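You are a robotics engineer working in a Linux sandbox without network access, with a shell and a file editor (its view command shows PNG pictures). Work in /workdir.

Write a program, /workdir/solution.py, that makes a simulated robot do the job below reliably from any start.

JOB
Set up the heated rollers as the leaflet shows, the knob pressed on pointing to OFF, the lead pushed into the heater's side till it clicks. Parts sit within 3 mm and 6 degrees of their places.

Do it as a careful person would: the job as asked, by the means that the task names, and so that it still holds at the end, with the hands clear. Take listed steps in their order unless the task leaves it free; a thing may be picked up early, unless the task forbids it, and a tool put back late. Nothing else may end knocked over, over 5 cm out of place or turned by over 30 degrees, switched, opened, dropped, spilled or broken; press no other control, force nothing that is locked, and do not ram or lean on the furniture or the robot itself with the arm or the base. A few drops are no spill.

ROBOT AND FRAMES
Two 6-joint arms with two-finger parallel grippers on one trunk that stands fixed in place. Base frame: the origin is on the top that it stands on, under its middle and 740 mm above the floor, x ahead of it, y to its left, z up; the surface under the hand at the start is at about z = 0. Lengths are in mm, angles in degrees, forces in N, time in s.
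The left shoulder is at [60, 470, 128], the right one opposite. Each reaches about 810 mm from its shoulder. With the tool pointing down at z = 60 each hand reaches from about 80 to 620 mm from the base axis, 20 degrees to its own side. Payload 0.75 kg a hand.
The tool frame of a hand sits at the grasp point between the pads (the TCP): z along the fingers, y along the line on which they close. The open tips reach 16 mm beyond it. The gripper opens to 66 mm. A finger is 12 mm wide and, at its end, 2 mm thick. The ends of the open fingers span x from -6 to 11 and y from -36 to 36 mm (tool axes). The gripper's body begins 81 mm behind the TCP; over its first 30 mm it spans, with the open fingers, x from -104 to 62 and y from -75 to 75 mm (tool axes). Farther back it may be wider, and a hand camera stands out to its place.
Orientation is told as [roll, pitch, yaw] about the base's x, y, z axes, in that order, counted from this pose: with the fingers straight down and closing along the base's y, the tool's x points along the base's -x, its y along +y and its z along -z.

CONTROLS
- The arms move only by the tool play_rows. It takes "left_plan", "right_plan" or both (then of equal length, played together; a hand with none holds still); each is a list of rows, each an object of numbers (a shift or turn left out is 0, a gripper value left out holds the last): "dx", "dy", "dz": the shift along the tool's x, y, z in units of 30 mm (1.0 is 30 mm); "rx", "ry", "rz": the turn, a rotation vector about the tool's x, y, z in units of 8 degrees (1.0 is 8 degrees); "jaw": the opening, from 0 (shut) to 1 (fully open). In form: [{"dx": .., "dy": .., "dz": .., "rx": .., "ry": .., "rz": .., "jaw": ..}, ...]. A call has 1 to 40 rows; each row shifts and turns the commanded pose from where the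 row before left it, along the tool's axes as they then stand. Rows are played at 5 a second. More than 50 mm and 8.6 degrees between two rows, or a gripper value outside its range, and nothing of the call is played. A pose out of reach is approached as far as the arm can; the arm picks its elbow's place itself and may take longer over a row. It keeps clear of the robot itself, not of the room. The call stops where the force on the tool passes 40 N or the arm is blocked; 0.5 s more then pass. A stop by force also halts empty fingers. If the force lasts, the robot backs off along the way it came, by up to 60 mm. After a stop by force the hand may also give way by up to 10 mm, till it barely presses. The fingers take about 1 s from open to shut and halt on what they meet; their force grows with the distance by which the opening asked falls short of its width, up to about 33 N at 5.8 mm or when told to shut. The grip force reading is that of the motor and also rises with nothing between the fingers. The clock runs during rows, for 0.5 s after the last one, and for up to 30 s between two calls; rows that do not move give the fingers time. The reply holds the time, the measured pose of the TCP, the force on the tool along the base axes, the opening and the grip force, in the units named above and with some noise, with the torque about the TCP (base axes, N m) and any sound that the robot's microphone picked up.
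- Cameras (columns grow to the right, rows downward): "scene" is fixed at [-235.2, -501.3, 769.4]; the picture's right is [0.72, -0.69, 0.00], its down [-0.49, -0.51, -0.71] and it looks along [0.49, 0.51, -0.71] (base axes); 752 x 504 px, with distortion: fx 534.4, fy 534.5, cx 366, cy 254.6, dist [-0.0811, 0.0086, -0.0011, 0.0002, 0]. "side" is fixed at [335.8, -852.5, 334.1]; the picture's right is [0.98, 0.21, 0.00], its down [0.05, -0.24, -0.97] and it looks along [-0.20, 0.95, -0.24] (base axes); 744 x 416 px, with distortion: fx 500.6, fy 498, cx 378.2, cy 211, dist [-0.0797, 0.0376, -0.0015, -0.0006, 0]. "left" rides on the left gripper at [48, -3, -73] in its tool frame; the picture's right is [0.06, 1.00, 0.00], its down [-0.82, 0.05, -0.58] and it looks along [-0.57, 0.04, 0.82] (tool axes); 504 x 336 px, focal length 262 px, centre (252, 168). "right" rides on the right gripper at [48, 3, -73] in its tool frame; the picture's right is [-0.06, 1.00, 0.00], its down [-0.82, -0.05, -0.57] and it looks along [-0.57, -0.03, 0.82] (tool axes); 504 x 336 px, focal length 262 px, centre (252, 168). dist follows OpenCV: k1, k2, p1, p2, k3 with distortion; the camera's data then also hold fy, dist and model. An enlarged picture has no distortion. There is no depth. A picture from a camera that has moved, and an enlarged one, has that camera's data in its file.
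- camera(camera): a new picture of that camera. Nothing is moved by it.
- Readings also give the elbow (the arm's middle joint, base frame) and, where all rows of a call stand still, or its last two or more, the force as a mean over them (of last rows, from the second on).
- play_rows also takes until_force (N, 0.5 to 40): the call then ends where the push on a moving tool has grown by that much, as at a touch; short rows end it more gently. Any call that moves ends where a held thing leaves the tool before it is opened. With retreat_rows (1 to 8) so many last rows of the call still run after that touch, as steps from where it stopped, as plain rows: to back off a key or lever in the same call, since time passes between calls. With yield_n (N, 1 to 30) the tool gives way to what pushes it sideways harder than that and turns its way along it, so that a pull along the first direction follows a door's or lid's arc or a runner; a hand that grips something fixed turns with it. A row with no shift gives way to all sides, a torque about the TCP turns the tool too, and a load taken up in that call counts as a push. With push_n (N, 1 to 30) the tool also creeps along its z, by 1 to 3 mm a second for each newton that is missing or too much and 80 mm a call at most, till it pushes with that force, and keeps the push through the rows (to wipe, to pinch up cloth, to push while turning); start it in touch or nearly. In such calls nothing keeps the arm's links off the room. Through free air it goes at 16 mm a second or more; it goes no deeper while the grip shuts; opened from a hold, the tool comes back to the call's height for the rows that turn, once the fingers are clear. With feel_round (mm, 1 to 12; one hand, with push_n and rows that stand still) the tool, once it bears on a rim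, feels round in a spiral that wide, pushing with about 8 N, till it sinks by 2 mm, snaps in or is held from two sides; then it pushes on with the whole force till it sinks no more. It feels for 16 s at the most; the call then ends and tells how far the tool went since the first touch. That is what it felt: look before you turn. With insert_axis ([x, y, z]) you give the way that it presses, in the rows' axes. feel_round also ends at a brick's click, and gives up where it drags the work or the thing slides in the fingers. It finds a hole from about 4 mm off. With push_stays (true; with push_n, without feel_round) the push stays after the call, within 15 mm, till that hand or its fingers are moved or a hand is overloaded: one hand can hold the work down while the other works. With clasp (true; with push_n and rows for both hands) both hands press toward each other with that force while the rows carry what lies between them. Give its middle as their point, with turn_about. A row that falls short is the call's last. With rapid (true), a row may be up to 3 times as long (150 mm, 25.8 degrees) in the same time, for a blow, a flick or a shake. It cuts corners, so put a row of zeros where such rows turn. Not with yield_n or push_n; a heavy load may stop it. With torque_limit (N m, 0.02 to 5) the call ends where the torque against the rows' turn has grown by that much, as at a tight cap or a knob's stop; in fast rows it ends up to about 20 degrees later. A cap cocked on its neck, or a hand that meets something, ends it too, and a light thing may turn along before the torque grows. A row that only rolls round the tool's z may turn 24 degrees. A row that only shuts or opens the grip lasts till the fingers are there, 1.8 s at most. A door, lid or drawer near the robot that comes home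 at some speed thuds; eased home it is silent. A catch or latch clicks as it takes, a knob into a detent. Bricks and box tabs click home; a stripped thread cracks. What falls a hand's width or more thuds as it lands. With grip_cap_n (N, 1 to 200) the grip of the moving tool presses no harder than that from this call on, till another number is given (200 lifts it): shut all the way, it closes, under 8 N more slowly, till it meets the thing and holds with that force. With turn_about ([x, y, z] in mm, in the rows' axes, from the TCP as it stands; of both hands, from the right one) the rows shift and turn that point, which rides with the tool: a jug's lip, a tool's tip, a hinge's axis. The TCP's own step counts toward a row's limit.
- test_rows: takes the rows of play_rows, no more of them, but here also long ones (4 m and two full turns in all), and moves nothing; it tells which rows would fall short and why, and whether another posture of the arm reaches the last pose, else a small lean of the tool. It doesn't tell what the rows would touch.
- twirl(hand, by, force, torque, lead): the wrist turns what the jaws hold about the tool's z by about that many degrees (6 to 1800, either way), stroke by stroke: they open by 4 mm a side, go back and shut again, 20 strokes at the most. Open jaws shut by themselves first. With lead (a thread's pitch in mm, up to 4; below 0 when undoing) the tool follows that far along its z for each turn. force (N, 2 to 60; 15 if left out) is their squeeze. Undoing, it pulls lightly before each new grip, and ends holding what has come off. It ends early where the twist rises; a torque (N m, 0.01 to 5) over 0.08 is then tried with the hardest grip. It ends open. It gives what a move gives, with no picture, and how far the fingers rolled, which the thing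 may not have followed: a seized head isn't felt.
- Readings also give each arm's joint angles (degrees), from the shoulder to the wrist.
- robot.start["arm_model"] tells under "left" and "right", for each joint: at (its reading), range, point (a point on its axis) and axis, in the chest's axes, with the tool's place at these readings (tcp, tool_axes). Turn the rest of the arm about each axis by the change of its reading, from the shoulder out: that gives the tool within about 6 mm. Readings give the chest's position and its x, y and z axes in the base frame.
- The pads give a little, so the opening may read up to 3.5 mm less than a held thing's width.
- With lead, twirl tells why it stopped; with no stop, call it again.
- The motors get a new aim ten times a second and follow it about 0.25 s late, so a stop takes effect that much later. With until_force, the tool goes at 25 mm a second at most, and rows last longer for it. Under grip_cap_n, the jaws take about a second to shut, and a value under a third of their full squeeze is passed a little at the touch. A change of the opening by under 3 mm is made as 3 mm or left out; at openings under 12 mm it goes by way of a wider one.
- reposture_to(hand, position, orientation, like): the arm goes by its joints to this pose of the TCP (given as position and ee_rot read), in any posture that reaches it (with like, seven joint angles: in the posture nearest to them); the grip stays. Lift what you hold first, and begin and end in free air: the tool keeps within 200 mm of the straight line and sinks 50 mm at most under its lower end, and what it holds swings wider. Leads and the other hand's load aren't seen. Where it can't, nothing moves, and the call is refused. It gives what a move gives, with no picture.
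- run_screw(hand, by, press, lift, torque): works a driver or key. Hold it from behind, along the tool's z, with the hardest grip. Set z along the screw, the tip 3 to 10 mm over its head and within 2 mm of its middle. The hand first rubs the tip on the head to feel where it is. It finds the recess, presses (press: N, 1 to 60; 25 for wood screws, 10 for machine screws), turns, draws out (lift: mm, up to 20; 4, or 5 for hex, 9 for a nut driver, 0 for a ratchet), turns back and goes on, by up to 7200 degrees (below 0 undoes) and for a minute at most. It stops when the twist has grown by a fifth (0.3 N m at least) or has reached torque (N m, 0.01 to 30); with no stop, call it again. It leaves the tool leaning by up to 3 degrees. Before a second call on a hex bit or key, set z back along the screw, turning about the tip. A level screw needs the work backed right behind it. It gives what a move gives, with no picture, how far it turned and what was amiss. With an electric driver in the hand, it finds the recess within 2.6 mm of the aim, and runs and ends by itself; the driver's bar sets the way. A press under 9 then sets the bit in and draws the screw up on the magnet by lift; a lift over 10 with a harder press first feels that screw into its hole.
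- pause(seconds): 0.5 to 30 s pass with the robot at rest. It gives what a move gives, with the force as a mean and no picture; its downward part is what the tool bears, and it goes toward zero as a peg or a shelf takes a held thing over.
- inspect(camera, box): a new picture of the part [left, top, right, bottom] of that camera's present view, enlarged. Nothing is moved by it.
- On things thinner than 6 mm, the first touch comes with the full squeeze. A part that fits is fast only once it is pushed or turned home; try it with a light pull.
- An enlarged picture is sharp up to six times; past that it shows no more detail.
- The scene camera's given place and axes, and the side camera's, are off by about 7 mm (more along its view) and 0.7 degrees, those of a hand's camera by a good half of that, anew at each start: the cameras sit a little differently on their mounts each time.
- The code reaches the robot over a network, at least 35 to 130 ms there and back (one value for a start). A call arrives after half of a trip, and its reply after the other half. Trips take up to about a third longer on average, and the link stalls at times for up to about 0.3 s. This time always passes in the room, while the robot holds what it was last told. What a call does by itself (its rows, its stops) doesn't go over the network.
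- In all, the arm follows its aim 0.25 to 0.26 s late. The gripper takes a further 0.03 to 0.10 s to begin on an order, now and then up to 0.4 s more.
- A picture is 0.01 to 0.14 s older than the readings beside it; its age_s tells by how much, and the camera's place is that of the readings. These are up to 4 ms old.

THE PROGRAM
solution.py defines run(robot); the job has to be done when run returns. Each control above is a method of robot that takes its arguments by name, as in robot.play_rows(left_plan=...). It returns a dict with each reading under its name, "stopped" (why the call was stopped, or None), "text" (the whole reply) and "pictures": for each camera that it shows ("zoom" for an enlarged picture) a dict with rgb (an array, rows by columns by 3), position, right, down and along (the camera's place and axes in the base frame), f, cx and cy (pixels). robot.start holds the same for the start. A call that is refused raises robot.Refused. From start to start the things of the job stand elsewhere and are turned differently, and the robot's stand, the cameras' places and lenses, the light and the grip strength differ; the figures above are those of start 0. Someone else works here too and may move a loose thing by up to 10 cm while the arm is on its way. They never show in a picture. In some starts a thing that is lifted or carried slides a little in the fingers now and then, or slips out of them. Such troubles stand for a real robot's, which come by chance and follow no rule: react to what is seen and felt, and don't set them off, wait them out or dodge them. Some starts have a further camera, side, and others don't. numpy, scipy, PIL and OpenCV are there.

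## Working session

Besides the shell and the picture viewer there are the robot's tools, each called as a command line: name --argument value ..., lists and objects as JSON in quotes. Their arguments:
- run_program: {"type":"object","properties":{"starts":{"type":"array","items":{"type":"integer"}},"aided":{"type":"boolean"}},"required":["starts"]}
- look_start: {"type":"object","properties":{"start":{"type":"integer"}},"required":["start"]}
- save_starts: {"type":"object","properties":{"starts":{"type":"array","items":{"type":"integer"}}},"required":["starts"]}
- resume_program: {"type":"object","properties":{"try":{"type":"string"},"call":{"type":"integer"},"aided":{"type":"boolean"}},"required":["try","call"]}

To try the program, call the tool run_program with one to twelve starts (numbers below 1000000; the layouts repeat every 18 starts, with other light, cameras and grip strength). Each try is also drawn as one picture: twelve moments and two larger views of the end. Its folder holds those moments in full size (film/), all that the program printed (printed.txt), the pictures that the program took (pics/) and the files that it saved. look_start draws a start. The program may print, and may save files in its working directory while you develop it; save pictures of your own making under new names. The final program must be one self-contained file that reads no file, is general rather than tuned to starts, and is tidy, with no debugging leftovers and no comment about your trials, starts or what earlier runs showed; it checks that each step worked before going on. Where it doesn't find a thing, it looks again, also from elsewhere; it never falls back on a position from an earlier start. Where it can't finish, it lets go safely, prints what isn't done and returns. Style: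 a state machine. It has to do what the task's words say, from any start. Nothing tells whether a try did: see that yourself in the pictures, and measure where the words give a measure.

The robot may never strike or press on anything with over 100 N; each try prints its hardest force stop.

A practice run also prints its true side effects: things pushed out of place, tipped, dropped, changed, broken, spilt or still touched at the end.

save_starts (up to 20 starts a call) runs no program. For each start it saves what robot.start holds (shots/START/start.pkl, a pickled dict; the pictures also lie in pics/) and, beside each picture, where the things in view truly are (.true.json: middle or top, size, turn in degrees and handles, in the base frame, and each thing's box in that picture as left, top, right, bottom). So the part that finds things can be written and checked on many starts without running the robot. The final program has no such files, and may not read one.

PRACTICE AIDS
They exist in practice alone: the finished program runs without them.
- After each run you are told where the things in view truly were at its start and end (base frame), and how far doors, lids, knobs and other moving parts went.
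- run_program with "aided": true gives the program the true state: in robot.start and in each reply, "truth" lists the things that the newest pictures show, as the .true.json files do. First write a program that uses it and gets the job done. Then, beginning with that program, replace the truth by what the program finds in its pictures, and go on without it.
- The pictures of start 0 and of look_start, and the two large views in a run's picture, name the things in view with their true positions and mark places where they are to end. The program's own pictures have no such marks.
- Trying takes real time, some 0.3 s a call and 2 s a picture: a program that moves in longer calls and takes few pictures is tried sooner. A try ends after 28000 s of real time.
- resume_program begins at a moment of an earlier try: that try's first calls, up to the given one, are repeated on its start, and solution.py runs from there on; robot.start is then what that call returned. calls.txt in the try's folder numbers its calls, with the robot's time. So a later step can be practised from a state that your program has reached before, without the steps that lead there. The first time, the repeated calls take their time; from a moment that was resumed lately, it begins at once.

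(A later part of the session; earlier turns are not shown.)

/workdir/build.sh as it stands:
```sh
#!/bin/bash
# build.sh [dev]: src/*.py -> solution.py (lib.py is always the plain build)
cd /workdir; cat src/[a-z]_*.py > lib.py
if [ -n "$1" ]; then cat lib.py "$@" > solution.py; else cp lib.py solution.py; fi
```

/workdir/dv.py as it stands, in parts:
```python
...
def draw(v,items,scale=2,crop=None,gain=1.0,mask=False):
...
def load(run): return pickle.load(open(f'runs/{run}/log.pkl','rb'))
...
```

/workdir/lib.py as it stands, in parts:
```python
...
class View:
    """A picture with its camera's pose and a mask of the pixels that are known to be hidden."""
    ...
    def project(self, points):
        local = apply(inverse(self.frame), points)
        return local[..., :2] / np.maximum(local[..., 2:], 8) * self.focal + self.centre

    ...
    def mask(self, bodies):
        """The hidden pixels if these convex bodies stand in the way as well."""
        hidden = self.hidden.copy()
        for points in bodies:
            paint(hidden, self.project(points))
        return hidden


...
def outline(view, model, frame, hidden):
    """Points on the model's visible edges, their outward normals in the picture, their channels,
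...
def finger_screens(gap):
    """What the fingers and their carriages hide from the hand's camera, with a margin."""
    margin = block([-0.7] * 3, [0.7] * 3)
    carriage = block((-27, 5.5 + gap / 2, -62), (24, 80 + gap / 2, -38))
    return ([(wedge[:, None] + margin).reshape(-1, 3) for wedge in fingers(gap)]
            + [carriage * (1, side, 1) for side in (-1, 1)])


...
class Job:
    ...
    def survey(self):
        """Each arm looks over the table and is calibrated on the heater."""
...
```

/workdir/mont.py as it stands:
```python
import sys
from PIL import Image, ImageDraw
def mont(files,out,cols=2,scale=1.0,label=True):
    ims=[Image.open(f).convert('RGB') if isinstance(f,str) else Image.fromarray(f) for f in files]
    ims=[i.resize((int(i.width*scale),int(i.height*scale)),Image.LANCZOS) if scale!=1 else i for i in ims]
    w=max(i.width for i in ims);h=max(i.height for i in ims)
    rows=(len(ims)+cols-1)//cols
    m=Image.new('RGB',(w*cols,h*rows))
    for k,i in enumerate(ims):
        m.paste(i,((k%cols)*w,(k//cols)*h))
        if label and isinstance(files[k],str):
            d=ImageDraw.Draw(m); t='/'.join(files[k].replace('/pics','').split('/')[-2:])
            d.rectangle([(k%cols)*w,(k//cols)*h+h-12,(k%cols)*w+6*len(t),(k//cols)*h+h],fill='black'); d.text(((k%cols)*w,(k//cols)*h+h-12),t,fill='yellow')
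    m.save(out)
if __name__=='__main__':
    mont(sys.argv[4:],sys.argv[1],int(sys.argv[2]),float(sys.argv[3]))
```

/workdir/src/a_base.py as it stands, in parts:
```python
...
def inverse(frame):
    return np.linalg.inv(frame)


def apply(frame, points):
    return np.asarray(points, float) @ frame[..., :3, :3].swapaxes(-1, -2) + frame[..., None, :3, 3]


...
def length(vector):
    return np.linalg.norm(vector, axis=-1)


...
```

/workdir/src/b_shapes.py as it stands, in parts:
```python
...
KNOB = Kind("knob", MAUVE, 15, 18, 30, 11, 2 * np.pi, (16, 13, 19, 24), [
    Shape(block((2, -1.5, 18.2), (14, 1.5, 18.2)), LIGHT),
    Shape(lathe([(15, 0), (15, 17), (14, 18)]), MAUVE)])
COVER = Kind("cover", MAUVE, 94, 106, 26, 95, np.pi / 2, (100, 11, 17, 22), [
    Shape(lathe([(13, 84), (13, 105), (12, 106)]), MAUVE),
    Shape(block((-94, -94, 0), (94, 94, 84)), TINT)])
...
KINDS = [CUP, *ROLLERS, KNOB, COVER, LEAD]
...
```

```bash
cd /workdir && ls runs | tail -20; grep -n "knob" runs/010_start5/log.txt | head -20; n=$(grep -n "knob" runs/010_start5/log.txt | head -1 | cut -d: -f1); sed -n "$((n-2)),$((n+30))p" runs/010_start5/log.txt; ls -la runs/010_start5 runs/010_start4; df -h /workdir | tail -1; free -g
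```

```text
004_start15
004_start2
005_start13
005_start2
005_start7
006_start4
007_start2
007_start7
008_start7
009_start0
009_start1
009_start10
009_start11
009_start14
009_start3
009_start5
009_start8
010_start10
010_start4
010_start5
345:328 438    knob [-177.9 42.0 0.0] seat 0 right cost 2.5 tilt 0 q [73.1 17.0 99.7 -3.7 60.2 56.6]
348:331 442     look knob sup 0.76 seen 1.00 [-1.3 -4.4 -0.4 0.1 0.1 -4.5] T-me [0.3 -0.6 0.4] tilt 0 yaw 1
350:333 445     look knob sup 0.60 seen 1.00 [0.2 1.8 -1.9 0.0 -0.0 0.8] T-me [0.0 -2.4 1.9] tilt 0 yaw 0
354:336 450    knob [-179.4 37.3 0.0] seat 0 right cost 2.4 tilt 0 q [73.1 17.0 99.7 -3.7 60.2 56.5]
357:339 456     look knob sup 0.74 seen 1.00 [-0.0 0.6 -0.4 0.1 0.0 -2.4] T-me [0.4 -0.9 0.4] tilt 0 yaw 1
359:341 458     look knob sup 0.68 seen 1.00 [-0.1 1.7 -2.4 0.0 0.0 0.7] T-me [0.5 -2.6 2.4] tilt 0 yaw 0
363:344 464    knob [-179.3 37.3 0.0] seat 0 right cost 2.5 tilt 0 q [73.1 17.0 99.7 -3.7 60.2 56.5]
366:347 470     look knob sup 0.76 seen 1.00 [-0.1 0.6 -0.1 0.1 0.0 -2.0] T-me [0.4 -0.9 0.1] tilt 0 yaw 1
368:349 472     look knob sup 0.61 seen 1.00 [0.1 1.6 -1.4 0.0 -0.0 1.3] T-me [0.3 -2.5 1.4] tilt 0 yaw -0
372:352 478    knob [-179.1 37.4 0.0] seat 0 right cost 2.5 tilt 0 q [73.1 17.0 99.7 -3.7 60.2 56.5]
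375:355 484     look knob sup 0.79 seen 1.00 [-0.3 0.8 -0.4 0.1 0.0 -1.6] T-me [0.5 -1.2 0.4] tilt 0 yaw 1
377:357 486     look knob sup 0.63 seen 1.00 [-0.3 1.3 -2.2 -0.0 0.0 0.1] T-me [0.8 -2.5 2.2] tilt 0 yaw 1
381:360 492    knob [-179.1 37.6 0.0] seat 0 right cost 2.5 tilt 0 q [73.1 17.0 99.7 -3.6 60.2 56.5]
384:363 498     look knob sup 0.76 seen 1.00 [-0.8 0.5 -0.7 0.1 0.1 -2.2] T-me [0.9 -1.1 0.7] tilt 0 yaw 1
386:365 500     look knob sup 0.63 seen 1.00 [0.2 1.2 -2.1 -0.0 0.0 1.0] T-me [0.7 -2.3 2.1] tilt 0 yaw 1
390:368 506    knob [-179.1 37.3 0.0] seat 0 right cost 2.5 tilt 0 q [73.1 17.0 99.7 -3.6 60.2 56.5]
393:371 512     look knob sup 0.75 seen 1.00 [-0.5 0.9 -0.4 0.0 0.0 -2.2] T-me [0.6 -1.2 0.4] tilt 0 yaw 1
395:373 514     look knob sup 0.65 seen 1.00 [0.1 1.1 -1.9 -0.0 0.0 0.5] T-me [0.5 -2.4 1.9] tilt 0 yaw 0
399:376 520    knob [-179.6 38.1 0.0] seat 0 right cost 2.4 tilt 0 q [73.1 17.0 99.7 -3.6 60.2 56.5]
402:379 526     look knob sup 0.73 seen 1.00 [0.2 -0.1 -0.3 0.1 0.0 -1.5] T-me [0.4 -1.0 0.3] tilt 0 yaw 1
328 438    RESULT small roller 2 T-me [0.0 0.0 0.0] tilt 0 yaw 0
328 438 CHOOSE
328 438    knob [-177.9 42.0 0.0] seat 0 right cost 2.5 tilt 0 q [73.1 17.0 99.7 -3.7 60.2 56.6]
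328 438 APPROACH
331 442     sight_heater sup 0.00 n 0 at tool [0.0 0.0 0.0 0.0 0.0 0.0]
331 442     look knob sup 0.76 seen 1.00 [-1.3 -4.4 -0.4 0.1 0.1 -4.5] T-me [0.3 -0.6 0.4] tilt 0 yaw 1
333 445     sight_heater sup 0.00 n 0 at tool [0.0 0.0 0.0 0.0 0.0 0.0]
333 445     look knob sup 0.60 seen 1.00 [0.2 1.8 -1.9 0.0 -0.0 0.8] T-me [0.0 -2.4 1.9] tilt 0 yaw 0
333 445 SEARCH
336 450     sight_heater sup 0.97 n 213 at tool [-0.2 -1.4 0.3 0.0 0.2 0.1]
336 450 CHOOSE
336 450    knob [-179.4 37.3 0.0] seat 0 right cost 2.4 tilt 0 q [73.1 17.0 99.7 -3.7 60.2 56.5]
336 450 APPROACH
339 456     sight_heater sup 0.00 n 0 at tool [0.0 0.0 0.0 0.0 0.0 0.0]
339 456     look knob sup 0.74 seen 1.00 [-0.0 0.6 -0.4 0.1 0.0 -2.4] T-me [0.4 -0.9 0.4] tilt 0 yaw 1
341 458     sight_heater sup 0.00 n 0 at tool [0.0 0.0 0.0 0.0 0.0 0.0]
341 458     look knob sup 0.68 seen 1.00 [-0.1 1.7 -2.4 0.0 0.0 0.7] T-me [0.5 -2.6 2.4] tilt 0 yaw 0
341 458 SEARCH
344 464     sight_heater sup 0.98 n 213 at tool [0.0 -1.3 0.2 0.1 0.1 0.1]
344 464 CHOOSE
344 464    knob [-179.3 37.3 0.0] seat 0 right cost 2.5 tilt 0 q [73.1 17.0 99.7 -3.7 60.2 56.5]
344 464 APPROACH
347 470     sight_heater sup 0.00 n 0 at tool [0.0 0.0 0.0 0.0 0.0 0.0]
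347 470     look knob sup 0.76 seen 1.00 [-0.1 0.6 -0.1 0.1 0.0 -2.0] T-me [0.4 -0.9 0.1] tilt 0 yaw 1
349 472     sight_heater sup 0.00 n 0 at tool [0.0 0.0 0.0 0.0 0.0 0.0]
349 472     look knob sup 0.61 seen 1.00 [0.1 1.6 -1.4 0.0 -0.0 1.3] T-me [0.3 -2.5 1.4] tilt 0 yaw -0
349 472 SEARCH
352 478     sight_heater sup 0.95 n 204 at tool [0.2 -1.0 0.3 0.1 0.1 0.1]
352 478 CHOOSE
352 478    knob [-179.1 37.4 0.0] seat 0 right cost 2.5 tilt 0 q [73.1 17.0 99.7 -3.7 60.2 56.5]
352 478 APPROACH
355 484     sight_heater sup 0.00 n 0 at tool [0.0 0.0 0.0 0.0 0.0 0.0]
355 484     look knob sup 0.79 seen 1.00 [-0.3 0.8 -0.4 0.1 0.0 -1.6] T-me [0.5 -1.2 0.4] tilt 0 yaw 1
runs/010_start4:
total 54212
drwxr-xr-x  4 agent agent     4096 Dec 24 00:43 .
drwxr-xr-x 26 agent agent     4096 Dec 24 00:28 ..
-rw-r--r--  1 agent agent     8712 Jan  1  1970 calls.txt
drwxr-xr-x  2 agent agent     4096 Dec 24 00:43 film
-rw-r--r--  1 agent agent  1527982 Jan  1  1970 film.png
-rw-r--r--  1 agent agent 53838252 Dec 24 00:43 log.pkl
-rw-r--r--  1 agent agent    30354 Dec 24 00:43 log.txt
drwxr-xr-x  2 agent agent    12288 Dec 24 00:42 pics
-rw-r--r--  1 agent agent       67 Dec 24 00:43 printed.txt
-rw-r--r--  1 agent agent    61214 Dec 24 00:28 solution.py

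runs/010_start5:
total 923484
drwxr-xr-x  4 agent agent      4096 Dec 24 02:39 .
drwxr-xr-x 26 agent agent      4096 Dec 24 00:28 ..
-rw-r--r--  1 agent agent     84015 Jan  1  1970 calls.txt
drwxr-xr-x  2 agent agent      4096 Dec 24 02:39 film
-rw-r--r--  1 agent agent   1350996 Jan  1  1970 film.png
-rw-r--r--  1 agent agent 943748817 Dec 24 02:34 log.pkl
-rw-r--r--  1 agent agent    270013 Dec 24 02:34 log.txt
drwxr-xr-x  2 agent agent     98304 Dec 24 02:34 pics
-rw-r--r--  1 agent agent        67 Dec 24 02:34 printed.txt
-rw-r--r--  1 agent agent     61214 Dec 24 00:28 solution.py
/dev/vda        252G  3.5G   78G   5% /
               total        used        free      shared  buff/cache   available
Mem:               3           0           3           0           0           3
Swap:              0           0           0
```

```bash
cd /workdir && n=$(grep -n "knob" runs/010_start4/log.txt | head -1 | cut -d: -f1); sed -n "$((n-24)),\$p" runs/010_start4/log.txt | cut -c1-170
```

```text
313 446       mv to goal [-2.6 0.8 75.5] lag [-2.6 0.8 0.5]
314 446     look_at_held small roller sup 0.85 seen 0.66 [0.1 0.1 -0.8 -0.6 -0.2 0.1] T-me [-0.4 -2.3 1.4] tilt 1 yaw 0
314 446     sight_heater sup 0.99 n 218 at tool [0.7 0.8 0.6 -0.1 0.1 0.1]
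315 448       mv to goal [0.7 1.2 73.6] lag [0.6 1.0 -0.6]
315 448 INSERT
316 449       mv to goal [0.4 -1.0 52.4] lag [0.4 -1.0 0.4]
317 449     look_at_held small roller sup 0.90 seen 0.66 [-0.1 -0.0 0.3 0.2 0.1 0.1] T-me [-0.4 -1.9 1.3] tilt 1 yaw 0
317 449     sight_heater sup 0.98 n 248 at tool [0.3 0.5 0.3 -0.1 0.0 0.0]
318 450       mv to goal [-0.5 -0.4 44.9] lag [-0.5 -0.4 -2.1]
319 451       mv to goal [0.2 0.4 44.5] lag [0.2 0.4 1.5]
320 452       mv to goal [0.5 -0.3 43.2] lag [0.5 -0.3 0.2]
321 453       mv to goal [-0.8 -0.5 41.3] lag [-0.8 -0.5 -1.7]
322 454       mv to goal [0.8 2.5 47.1] lag [0.8 2.5 4.1]
323 455       mv to goal [0.2 -2.3 40.1] lag [0.2 -2.3 -2.9]
324 456       mv to goal [1.6 3.2 45.6] lag [1.6 3.2 2.6]
325 459       push to goal [-0.2 0.9 29.8] lag [-0.2 0.9 -0.2] rot [0.4 -0.0 0.1] F [2.3 3.9 3.0] 
326 460       push to goal [0.2 1.7 -0.3] lag [0.2 1.7 0.7] rot [0.8 -0.2 -0.1] F [3.6 5.9 3.3] 
326 460 RELEASE
327 462       push to goal [0.0 1.7 -0.9] lag [-0.2 0.0 -0.6] rot [0.1 0.0 -0.1] F [2.2 6.9 7.6] 
330 466 CHECK
331 466     sight_heater sup 1.00 n 303 at tool [0.2 0.1 0.2 -0.0 0.1 0.0]
331 466     check small roller sup 0.83 seen 1.00 [-0.2 -2.9 1.7 -2.8 0.2 3.2] T-me [0.2 1.4 -1.7] tilt 0 yaw -0
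331 466    RESULT small roller 2 T-me [0.0 0.0 0.0] tilt 0 yaw -0
331 466 CHOOSE
331 466    knob [-168.8 213.6 0.0] seat 0 left cost 1.4 tilt 0 q [-75.2 37.0 65.7 2.2 78.3 60.6]
331 466 APPROACH
335 475     sight_heater sup 0.00 n 0 at tool [0.0 0.0 0.0 0.0 0.0 0.0]
335 475     look knob sup 0.97 seen 1.00 [-0.5 -4.1 -1.1 0.1 -0.1 -1.7] T-me [0.3 1.5 1.1] tilt 0 yaw -1
337 478     sight_heater sup 0.00 n 0 at tool [0.0 0.0 0.0 0.0 0.0 0.0]
337 478     look knob sup 0.86 seen 1.00 [-1.3 0.1 -2.8 0.0 0.0 -2.1] T-me [1.6 1.5 2.8] tilt 0 yaw 1
337 478 GRIP
342 483       gap 28.9 32.8
343 484       mv to goal [-63.3 259.3 -33.2] lag [0.4 -0.2 -0.9]
344 484     look_at_held knob sup 0.57 seen 0.85 [5.6 5.1 -11.8 4.5 -5.3 -0.6] T-me [-3.4 -3.7 13.1] tilt 0 yaw 2
344 484     sight_heater sup 0.00 n 0 at tool [0.0 0.0 0.0 0.0 0.0 0.0]
344 484 CARRY
346 494       mv to goal [27.2 29.4 82.1] lag [-0.7 0.8 -0.9]
347 494     look_at_held knob sup 0.51 seen 0.85 [1.0 1.0 1.9 0.6 -1.5 -0.2] T-me [3.0 4.7 8.0] tilt 8 yaw 2
347 494     sight_heater sup 0.96 n 94 at tool [-0.3 -1.1 0.6 -0.7 -0.2 0.1]
348 496       mv to goal [-0.4 1.1 84.3] lag [-1.3 0.2 -0.6]
348 496 INSERT
349 498       mv to goal [3.0 0.7 22.3] lag [3.0 0.7 0.3]
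350 498     look_at_held knob sup 0.93 seen 0.76 [3.6 4.4 7.6 5.4 -4.8 1.1] T-me [0.2 0.7 1.1] tilt 6 yaw 2
350 498     sight_heater sup 1.00 n 36 at tool [-0.4 -0.4 1.0 -0.1 -0.0 0.3]
351 501       mv to goal [-0.4 -1.1 18.3] lag [-0.4 -1.1 1.3]
352 502       mv to goal [0.1 0.1 9.7] lag [0.1 0.1 -3.3]
353 504       mv to goal [-0.5 2.5 13.4] lag [-0.5 2.5 0.4]
354 505       mv to goal [-0.6 -1.4 13.9] lag [-0.6 -1.4 0.9]
355 506       mv to goal [1.8 -0.2 13.6] lag [1.8 -0.2 0.6]
356 507       mv to goal [-1.6 -1.4 12.9] lag [-1.6 -1.4 -0.1]
357 508       mv to goal [1.2 -0.1 14.0] lag [1.2 -0.1 1.0]
358 509       push to goal [-1.3 -0.1 5.5] lag [-1.3 -0.1 0.5] rot [0.1 0.2 0.0] F [0.4 -1.2 2.4] 
359 511       push to goal [-1.4 0.1 0.4] lag [-1.4 0.1 -2.1] rot [0.3 0.0 -0.0] F [1.9 -7.2 10.6] [-0.0 -0.0 -5.0]
360 512       push to goal [-1.2 0.1 0.6] lag [-1.2 0.1 1.6] rot [0.1 -0.2 -0.0] F [0.4 -2.9 3.7] [-0.0 -0.0 -10.0]
361 514       HEARD ['heard: snap'] None
361 514       push to goal [-1.7 -0.0 -0.7] lag [-1.7 -0.0 0.3] rot [0.1 -0.2 -0.1] F [-1.6 -1.1 18.5] [-0.0 -0.0 -15.0]
362 515       push to goal [-1.8 -0.0 -0.8] lag [-1.8 -0.0 0.2] rot [0.4 -0.0 -0.1] F [-3.7 12.9 17.5] [-0.0 -0.0 -20.0]
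363 516       push to goal [-1.7 0.0 -0.9] lag [-1.7 0.0 0.1] rot [0.1 -0.1 -0.0] F [3.1 -11.1 12.1] [-0.0 -0.0 -25.0]
364 517       push to goal [-1.8 -0.1 -1.0] lag [-1.8 -0.1 0.0] rot [-0.4 -0.2 -0.1] F [0.2 0.4 10.5] [-0.0 -0.0 -30.0]
365 518       push to goal [-2.0 -0.1 -0.8] lag [-2.0 -0.1 0.2] rot [-0.1 0.0 0.1] F [-3.1 9.6 23.2] [-0.0 -0.0 -35.0]
365 518 RELEASE
366 519       push to goal [-1.7 -0.1 -1.1] lag [0.3 0.1 -0.2] rot [0.1 -0.0 -0.0] F [0.4 -1.4 7.3] 
369 524 CHECK
370 524     sight_heater sup 1.00 n 20 at tool [-0.0 -0.3 -0.2 -0.1 -0.0 0.1]
370 524     check knob sup 0.77 seen 1.00 [-0.5 -0.5 -0.9 -0.0 -0.2 0.4] T-me [0.5 0.5 0.9] tilt 0 yaw 1
370 524    RESULT knob 0 T-me [0.0 0.0 0.0] tilt 0 yaw 1
370 524 CHOOSE
370 524    cover [32.4 369.1 0.0] seat 0 left cost 0.5 tilt 8 q [-58.4 30.6 60.8 -0.1 82.0 17.7]
370 524 APPROACH
373 531     sight_heater sup 0.00 n 0 at tool [0.0 0.0 0.0 0.0 0.0 0.0]
373 531     look cover sup 0.78 seen 0.61 [1.1 5.0 -6.1 0.1 0.0 0.3] T-me [0.5 -0.9 6.1] tilt 0 yaw -0
375 533     sight_heater sup 0.00 n 0 at tool [0.0 0.0 0.0 0.0 0.0 0.0]
375 533     look cover sup 0.73 seen 0.60 [-0.9 -0.4 -5.5 -0.4 0.4 0.0] T-me [1.1 -0.9 5.5] tilt 0 yaw -0
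375 533 GRIP
380 539       gap 26.9 33.7
381 540       mv to goal [2.9 374.1 -33.8] lag [-1.6 0.3 -1.9]
382 540     look_at_held cover sup 0.76 seen 0.44 [-5.8 3.9 2.1 2.7 1.5 2.2] T-me [7.3 -1.4 -0.1] tilt 0 yaw -3
382 540     sight_heater sup 0.00 n 0 at tool [0.0 0.0 0.0 0.0 0.0 0.0]
382 540 CARRY
383 546       mv to goal [-1.8 0.6 81.1] lag [-1.8 0.6 -1.9]
384 546     look_at_held cover sup 0.51 seen 0.46 [1.3 1.3 -0.1 0.9 -0.6 -2.1] T-me [-2.1 -4.0 -2.0] tilt 3 yaw 0
384 546     sight_heater sup 0.92 n 126 at tool [1.1 -0.4 -0.1 -0.2 0.2 0.1]
385 548       mv to goal [2.3 2.9 81.2] lag [1.0 1.6 -1.7]
385 548 INSERT
386 550       mv to goal [0.8 -1.2 23.8] lag [0.8 -1.2 3.8]
387 550     look_at_held cover sup 0.63 seen 0.48 [0.8 2.7 0.4 1.5 -0.8 -2.3] T-me [-0.7 -6.1 -2.1] tilt 4 yaw 1
387 550     sight_heater sup 0.78 n 121 at tool [-0.0 0.2 -0.2 -0.3 0.0 0.0]
388 551       mv to goal [1.8 -1.9 19.8] lag [1.8 -1.9 4.8]
389 553       mv to goal [-1.1 -4.2 11.8] lag [-1.1 -4.2 0.8]
390 554       mv to goal [-1.2 0.4 11.3] lag [-1.2 0.4 0.3]
391 555       mv to goal [-0.7 -0.8 11.3] lag [-0.7 -0.8 0.3]
392 556       mv to goal [-0.6 -0.9 11.1] lag [-0.6 -0.9 0.1]
393 557       mv to goal [-0.4 -0.9 10.9] lag [-0.4 -0.9 -0.1]
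394 558       mv to goal [-0.8 0.3 10.8] lag [-0.8 0.3 -0.2]
395 560       push to goal [1.5 2.4 4.1] lag [1.5 2.4 5.1] rot [0.1 -0.3 -0.8] F [-2.3 0.3 17.0] 
396 561       mv to goal [1.6 4.6 9.3] lag [1.6 4.6 -10.7]
397 561     look_at_held cover sup 0.69 seen 0.50 [4.9 0.2 1.5 -0.5 -3.1 0.4] T-me [-2.2 -4.3 -2.7] tilt 2 yaw 1
397 561     sight_heater sup 0.72 n 111 at tool [-0.1 0.3 -0.4 -0.3 0.0 0.0]
398 563       mv to goal [8.7 6.6 15.6] lag [8.7 6.6 0.6]
399 565       mv to goal [7.1 4.6 13.0] lag [7.1 4.6 2.0]
400 566       mv to goal [6.5 3.6 10.2] lag [6.5 3.6 -0.8]
401 568       mv to goal [6.0 4.0 10.1] lag [6.0 4.0 -0.9]
402 569       mv to goal [5.4 3.0 10.8] lag [5.4 3.0 -0.2]
403 570       mv to goal [5.5 2.9 10.6] lag [5.5 2.9 -0.4]
404 571       mv to goal [5.6 2.9 10.7] lag [5.6 2.9 -0.3]
405 573       push to goal [2.9 2.2 7.9] lag [2.9 2.2 8.9] rot [-0.4 -0.1 -0.4] F [3.1 5.3 12.4] 
406 574       mv to goal [-10.9 -4.9 17.3] lag [-10.9 -4.9 -2.7]
407 574     look_at_held cover sup 0.78 seen 0.56 [2.2 3.4 0.0 2.2 -1.1 -1.9] T-me [-2.0 -4.5 -2.3] tilt 4 yaw 2
407 574     sight_heater sup 0.65 n 99 at tool [-0.3 -0.1 0.2 -0.1 -0.1 0.0]
408 576       mv to goal [-6.0 -4.4 21.8] lag [-6.0 -4.4 6.8]
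409 578       mv to goal [-3.8 -4.8 19.5] lag [-3.8 -4.8 8.5]
410 580       mv to goal [-2.6 -3.9 12.1] lag [-2.6 -3.9 1.1]
411 581       mv to goal [6.0 6.8 9.9] lag [6.0 6.8 -1.1]
412 582       mv to goal [7.3 3.2 10.7] lag [7.3 3.2 -0.3]
413 584       mv to goal [4.0 1.8 7.1] lag [4.0 1.8 -3.9]
414 585       mv to goal [4.0 3.0 8.4] lag [4.0 3.0 -2.6]
415 587       push to goal [3.4 1.5 5.8] lag [3.4 1.5 6.8] rot [-0.3 -0.8 -0.9] F [8.0 -3.9 5.7] 
415 587 RECOVER
```

```bash
cd /workdir && cat > /tmp/shr.py <<'E'
import pickle
st,L=pickle.load(open('runs/010_start5/log.pkl','rb'))
N=max(e.get('n',0) for e in L)
L=[e for e in L if e.get('n',0)<350 or e.get('n',0)>N-100]
pickle.dump((st,L),open('runs/010_start5/log.pkl','wb'))
E
python /tmp/shr.py; rm -rf runs/010_start5/pics; ./build.sh dev.py dev2.py
cat >> dv.py <<'E'

def fits(L,kind=False,who=None):
    pics={e['n']:e for e in L if e['k']=='call' and e['name']=='camera'}
    for e in L:
        if e['k']=='fit' and (kind is False or e['kind']==kind) and (who is None or e['who']==who) and e['n'] in pics:
            c=pics[e['n']]; v=View(c['reply']['pictures'][c['args']['camera']],e['cam'],e['balance'])
            v.hidden=v.mask(apply(e['cam']@inverse(e['mount']),p) for p in finger_screens(e['gap']))
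            e['truth']=c['reply'].get('truth'); yield e,v
def kind_of(name): return next(k for k in KINDS if k.name==name)
def save(name,ims,cols):
    from PIL import Image
    h=max(i.shape[0] for i in ims); w=max(i.shape[1] for i in ims); rows=-(-len(ims)//cols); M=np.zeros((rows*h,cols*w,3),np.uint8)
    for k,i in enumerate(ims): M[k//cols*h:k//cols*h+i.shape[0],k%cols*w:k%cols*w+i.shape[1]]=i
    Image.fromarray(M).save(name)
E
cat > u1.py <<'E'
from dv import *
ims=[]
for run in ('010_start4','010_start5','010_start10'):
    st,L=load(run); k=0
    for e,v in fits(L,'knob'):
        if run=='010_start5' and e['who']=='look' and k>1: continue
        k+=1
        c=v.project(apply(e['out'][0],[(0,0,9)]))[0].astype(int); c=np.clip(c,70,(434,266))
        print(run,e['n'],e['who'],e['out'][2])
        if k<=6: ims.append(draw(v,[(KNOB.model,e['out'][0])],2,(c[0]-70,c[1]-70,c[0]+70,c[1]+70)))
save('v/a.png',ims,6)
E
python u1.py
```

```text
010_start4 47 look 0.9516129032258065
010_start4 49 look 1.0
010_start4 79 look 0.0
010_start4 81 look 0.0
010_start4 335 look 0.9696969696969697
010_start4 337 look 0.8645833333333334
010_start4 344 look_at_held 0.5698924731182796
010_start4 347 look_at_held 0.5052631578947369
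010_start4 350 look_at_held 0.925531914893617
010_start4 370 check 0.7662337662337663
010_start5 47 look 0.9649122807017544
010_start5 49 look 0.9692307692307692
010_start5 3673 look_at_held 0.7411764705882353
010_start5 3675 look_at_held 0.7325581395348837
010_start5 3678 look_at_held 0.8620689655172413
010_start5 3698 check 0.05333333333333334
010_start10 48 look 0.0
010_start10 50 look 0.0
010_start10 79 look 0.0
010_start10 81 look 0.0
010_start10 111 look 0.0
010_start10 113 look 0.0
010_start10 176 look 0.0
010_start10 178 look 0.0
010_start10 251 look 0.0
010_start10 253 look 0.0
010_start10 285 look 0.0
010_start10 287 look 0.0
010_start10 349 look 0.9393939393939394
010_start10 351 look 0.8865979381443299
010_start10 358 look_at_held 0.8571428571428571
010_start10 360 look_at_held 0.967032967032967
010_start10 363 look_at_held 0.978021978021978
010_start10 383 check 0.8227848101265823
```

View /workdir/v/a.png

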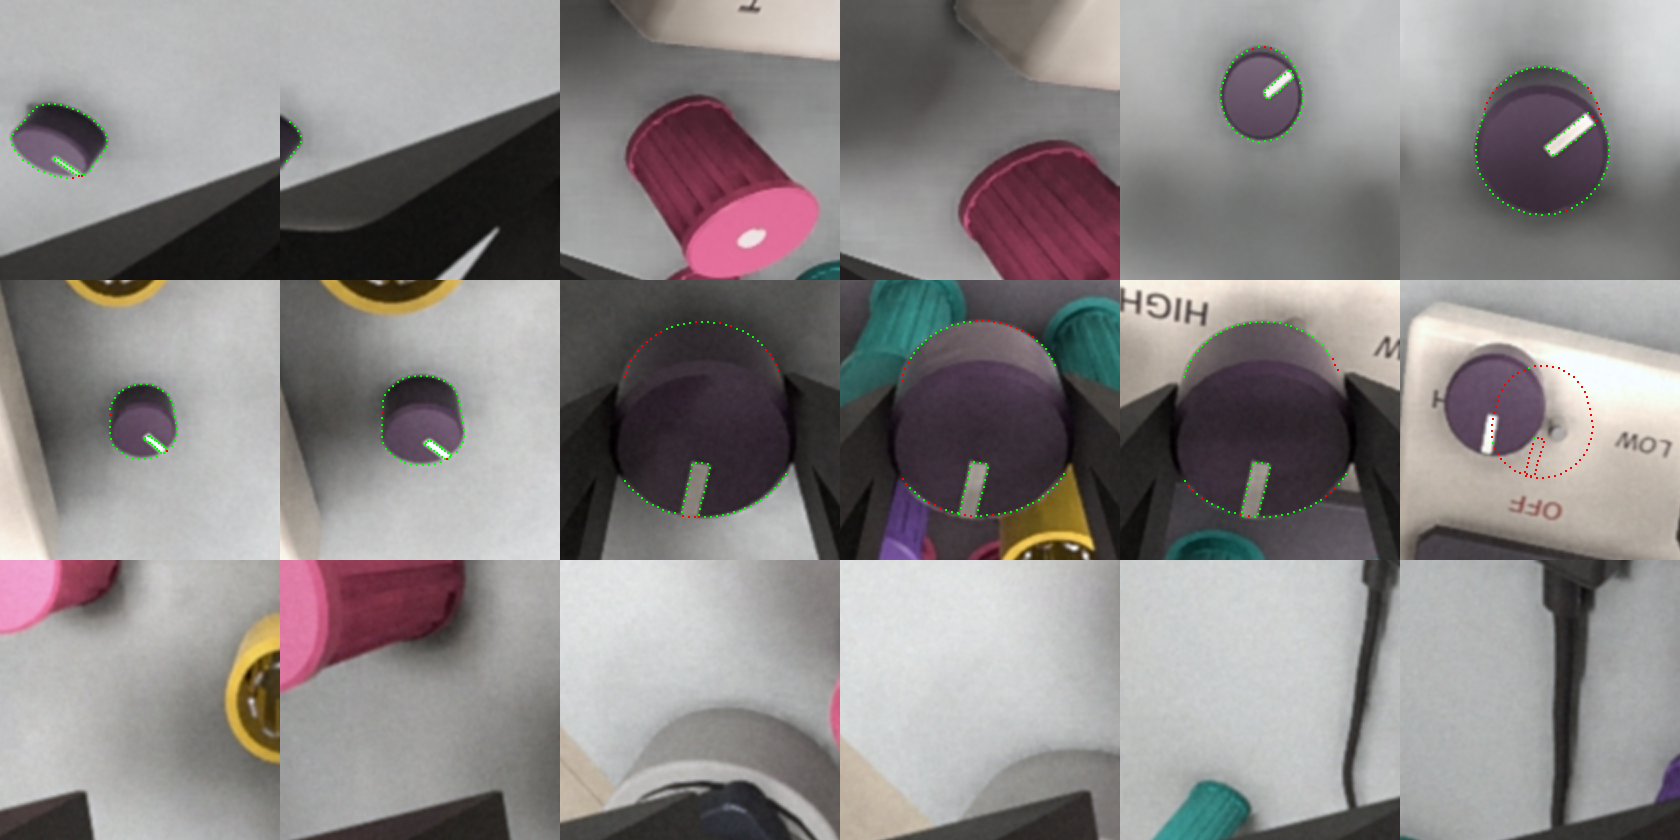

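```bash
cd /workdir && cat > u1.py <<'E'
from dv import *
ims=[]
for run,ns in (('010_start4',(344,347,350,370)),('010_start5',(331,333)),('010_start10',(349,351,358,360,363,383))):
    st,L=load(run); k=0
    for e,v in fits(L,'knob'):
        if e['n'] not in ns: continue
        c=v.project(apply(e['out'][0],[(0,0,9)]))[0].astype(int); c=np.clip(c,70,(434,266))
        ims.append(draw(v,[(KNOB.model,e['out'][0])],2,(c[0]-70,c[1]-70,c[0]+70,c[1]+70),1.3))
save('v/a.png',ims,6)
ims=[]
for run in ('010_start4','010_start5','010_start10'):
    st,L=load(run); k=0
    F=[(e,v) for e,v in fits(L,'cover')]
    i=next(i for i,(e,v) in enumerate(F) if e['who']=='look_at_held')
    for e,v in F[i-1:i+3]:
        print(run,e['n'],e['who'],e['out'][2])
        ims.append(draw(v,[(COVER.model,e['out'][0])],1))
save('v/b.png',ims,4)
E
python u1.py
```

```text
010_start4 375 look 0.7305699481865285
010_start4 382 look_at_held 0.7634408602150538
010_start4 384 look_at_held 0.5053763440860215
010_start4 387 look_at_held 0.6344086021505376
010_start5 3704 look 0.6972972972972973
010_start5 3711 look_at_held 0.8953488372093024
010_start5 3713 look_at_held 0.5862068965517241
010_start5 3716 look_at_held 0.5595238095238095
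010_start10 388 look 0.5882352941176471
010_start10 395 look_at_held 0.8780487804878049
010_start10 397 look_at_held 0.3488372093023256
010_start10 400 look_at_held 0.4880952380952381
```

View /workdir/v/a.png

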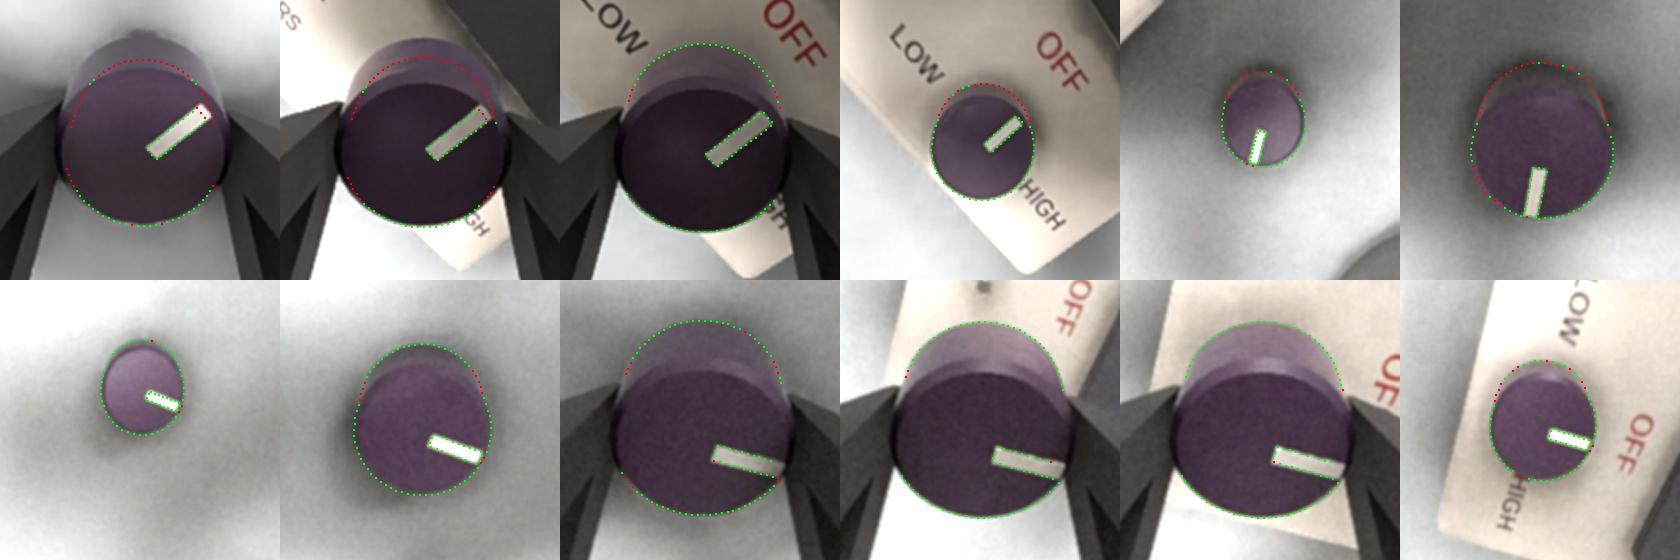

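View /workdir/v/b.png

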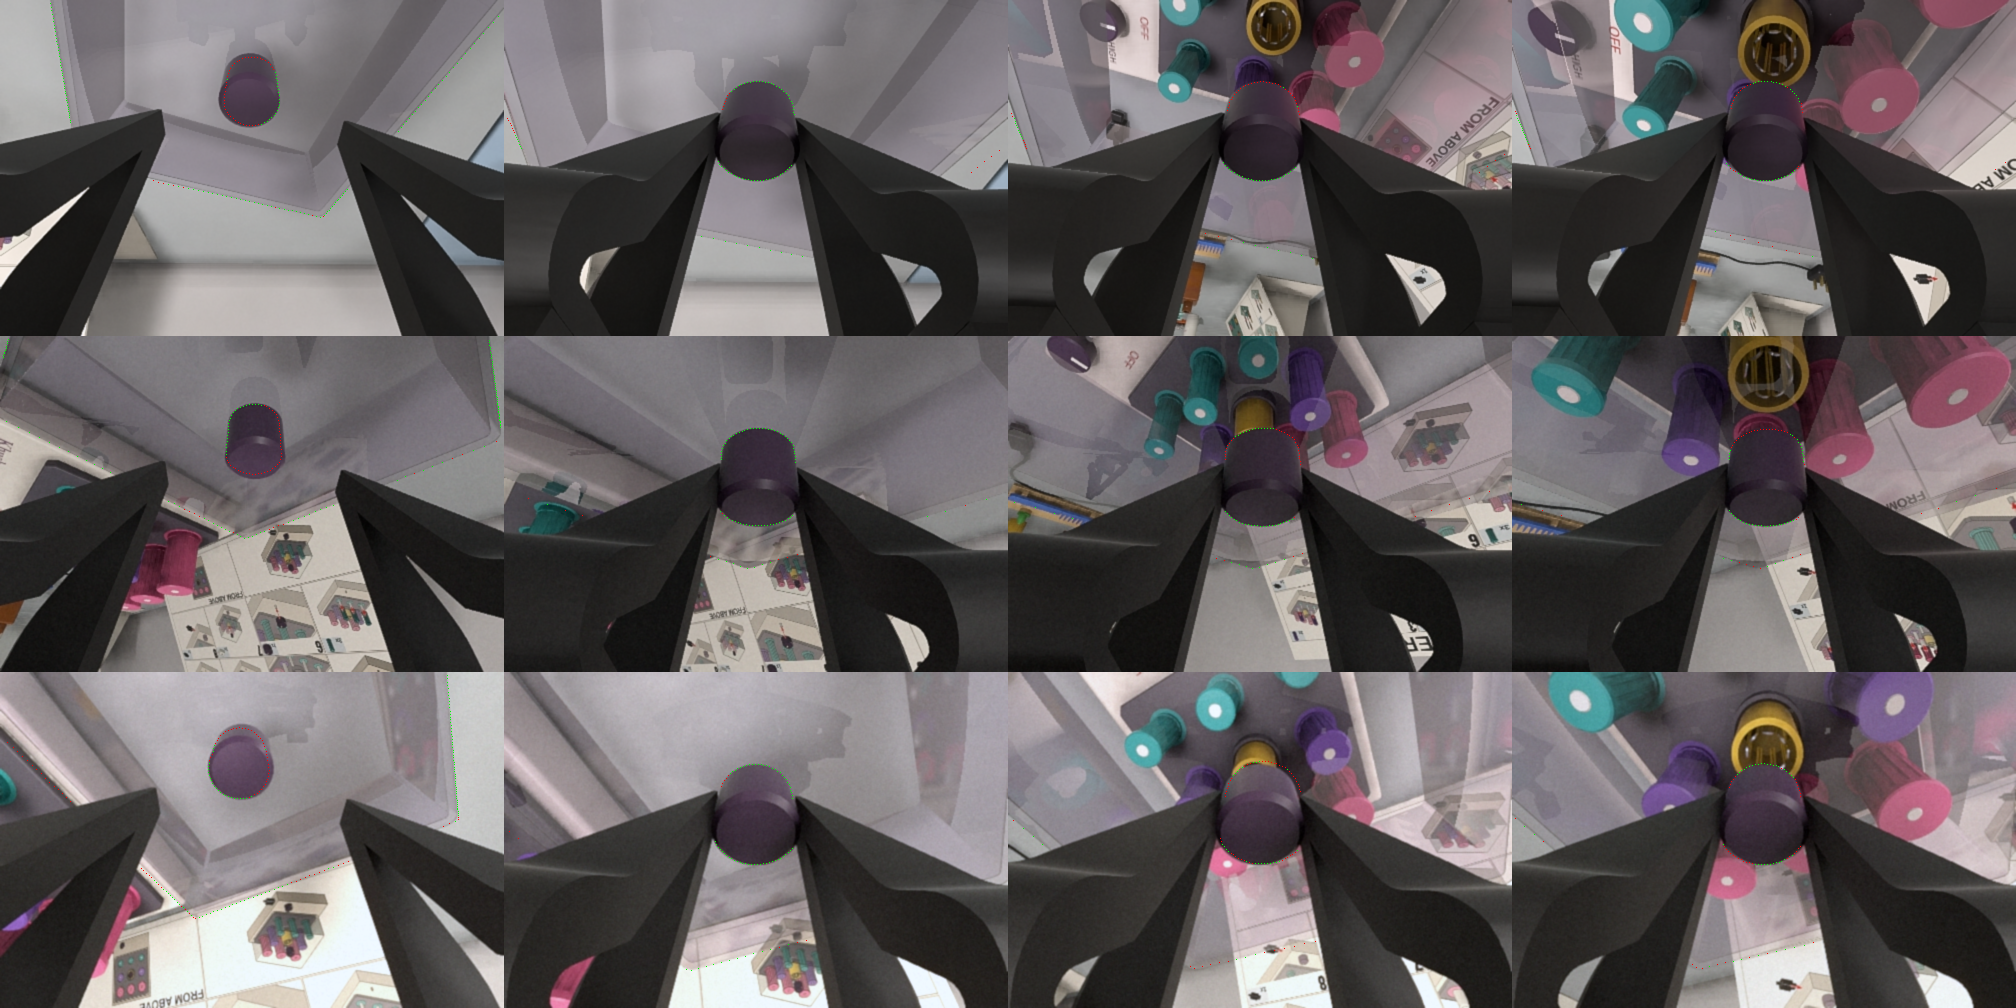

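```bash
cd /workdir && cat t5.py | head -40; cat > u2.py <<'E'
from dv import *
S=pickle.load(open('v/survey.pkl','rb'))
print(type(S), list(S)[:3] if isinstance(S,dict) else len(S))
E
python u2.py; cat t7.py
```

```text
from dv import *
import time
OUT={}
for s in (0,1,3,5,8,10,11,14):
    st,L=load(f'009_start{s}'); T=layout(s); H=np.array([t['centre'] for t in T if t['name']=='roller heater'][0])*[1,1,0]; VV=[]
    for h in('right','left'):
        t0=time.time(); a=Arm(Fake(st),h); S=[]
        for hh,p,r,e in shots(L):
            if hh==h: a.read(r); S.append((p,a.joints))
        m0=a.mount.copy(); a.adjust_camera([p for p,q in S]); o=[]; t1=time.time()
        for p,q in S:
            v=a.view(p,q); f=find_heater(v)
            if f: a.learn(q,v,f,np.eye(4)); o.append((round(float(f.support),2),f.count,round(float(length(f.frame[:3,3])),1)))
            else: o.append(None)
        print(s,h,(a.mount-m0)[:3,3].round(1),o,(a.calibration.values[:3]+H-a.shoulder).round(0),round(t1-t0,1),round(time.time()-t1,1))
        VV+=[a.view(p,q) for p,q in S]
    OUT[s]=(VV,[(NAMES[t['name']],flat(*(t['centre']-H)[:2],0,t['yaw']*DEG)) for t in T if t['name'] in NAMES])
pickle.dump(OUT,open('v/survey.pkl','wb'))
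m=a.mount; d=np.array([.1,.2,.3,.001,.002,-.001]); axes, place = m[:3, :3].T, m[:3, 3]
print(untwist(inverse(m)@twist(d)@m),np.block([[axes, axes @ np.cross(place, np.eye(3))], [np.zeros((3, 3)), axes]])@d)
<class 'dict'> [0, 1, 3]
from dv import *
import time
OUT=pickle.load(open('v/survey.pkl','rb')); R=[]; t0=time.time()
for s,(VV,T) in OUT.items():
    for k in KINDS:
        TT=[f for n,f in T if n==k.name]
        for vi,v in enumerate(VV):
            for p in spots(v,k):
                if abs(p[1])>460 or p[0]>260 or (abs(p[0])<130 and abs(p[1])<102): continue
                f=fit_standing(v,k,p); d=[length(f.frame[:2,3]-t[:2,3]) for t in TT]; i=int(np.argmin(d))
                m=fit(v,k.model[:1],f.frame,leeway(0,0),(2,))
                R.append((KINDS.index(k),s,vi,i,d[i],abs(wrap(yaw_of(f.frame)-yaw_of(TT[i])-np.pi/2,k.period or .001))/DEG,f.support,f.seen,f.count,m.support,m.seen,length(f.frame[:3,3]-v.frame[:3,3]),*f.frame[:2,3],yaw_of(f.frame)))
print(time.time()-t0); R=np.array(R); np.save('v/det.npy',R)
for i,k in enumerate(KINDS):
    r=R[R[:,0]==i]; g=r[r[:,4]<22]; b=r[r[:,4]>=22]
    best=np.array([max(g[(g[:,1]==s)&(g[:,3]==j)],key=lambda x:x[6]*min(1,x[7]*2),default=np.zeros(15)) for s in OUT for j in range(sum(n==k.name for n,f in OUT[s][1]))])
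    print(k.name,len(g),'best sup',np.sort(best[:,6])[:5],'err',np.sort(best[:,4])[-3:],'yaw',np.sort(best[:,5])[-3:],'all',np.percentile(g[:,6],[0,10,50]),'mark',np.percentile(g[:,9],[0,10,50]),'false',len(b))
    print(b[np.argsort(-b[:,6])][:3,[1,2,4,6,7,8,9,11,12,13]]); print(g[g[:,5]>10][:,[1,2,5,6,7,9,11]][:6])
```

```bash
cd /workdir && cat > u2.py <<'E'
from dv import *
S=pickle.load(open('v/survey.pkl','rb')); C=[]
for s,(VV,T) in S.items():
    f=[f for n,f in T if n=='cover'][0]
    for v in VV:
        pts,n,ch,seen=outline(v,COVER.model,f,v.hidden)
        if seen>.9: C.append((length(v.frame[:3,3]-f[:3,3]),v,f))
C.sort(key=lambda c:c[0]); print([round(c[0]) for c in C])
ims=[]
for d,v,f in C[:6]:
    c=v.project(apply(f,[(0,0,50)]))[0].astype(int); c=np.clip(c,(110,90),(394,246))
    ims.append(draw(v,[(COVER.model,f)],3,(c[0]-110,c[1]-90,c[0]+110,c[1]+90),1.2))
save('v/a.png',ims,3)
E
python u2.py
```

```text
[378, 397, 446, 588]
```

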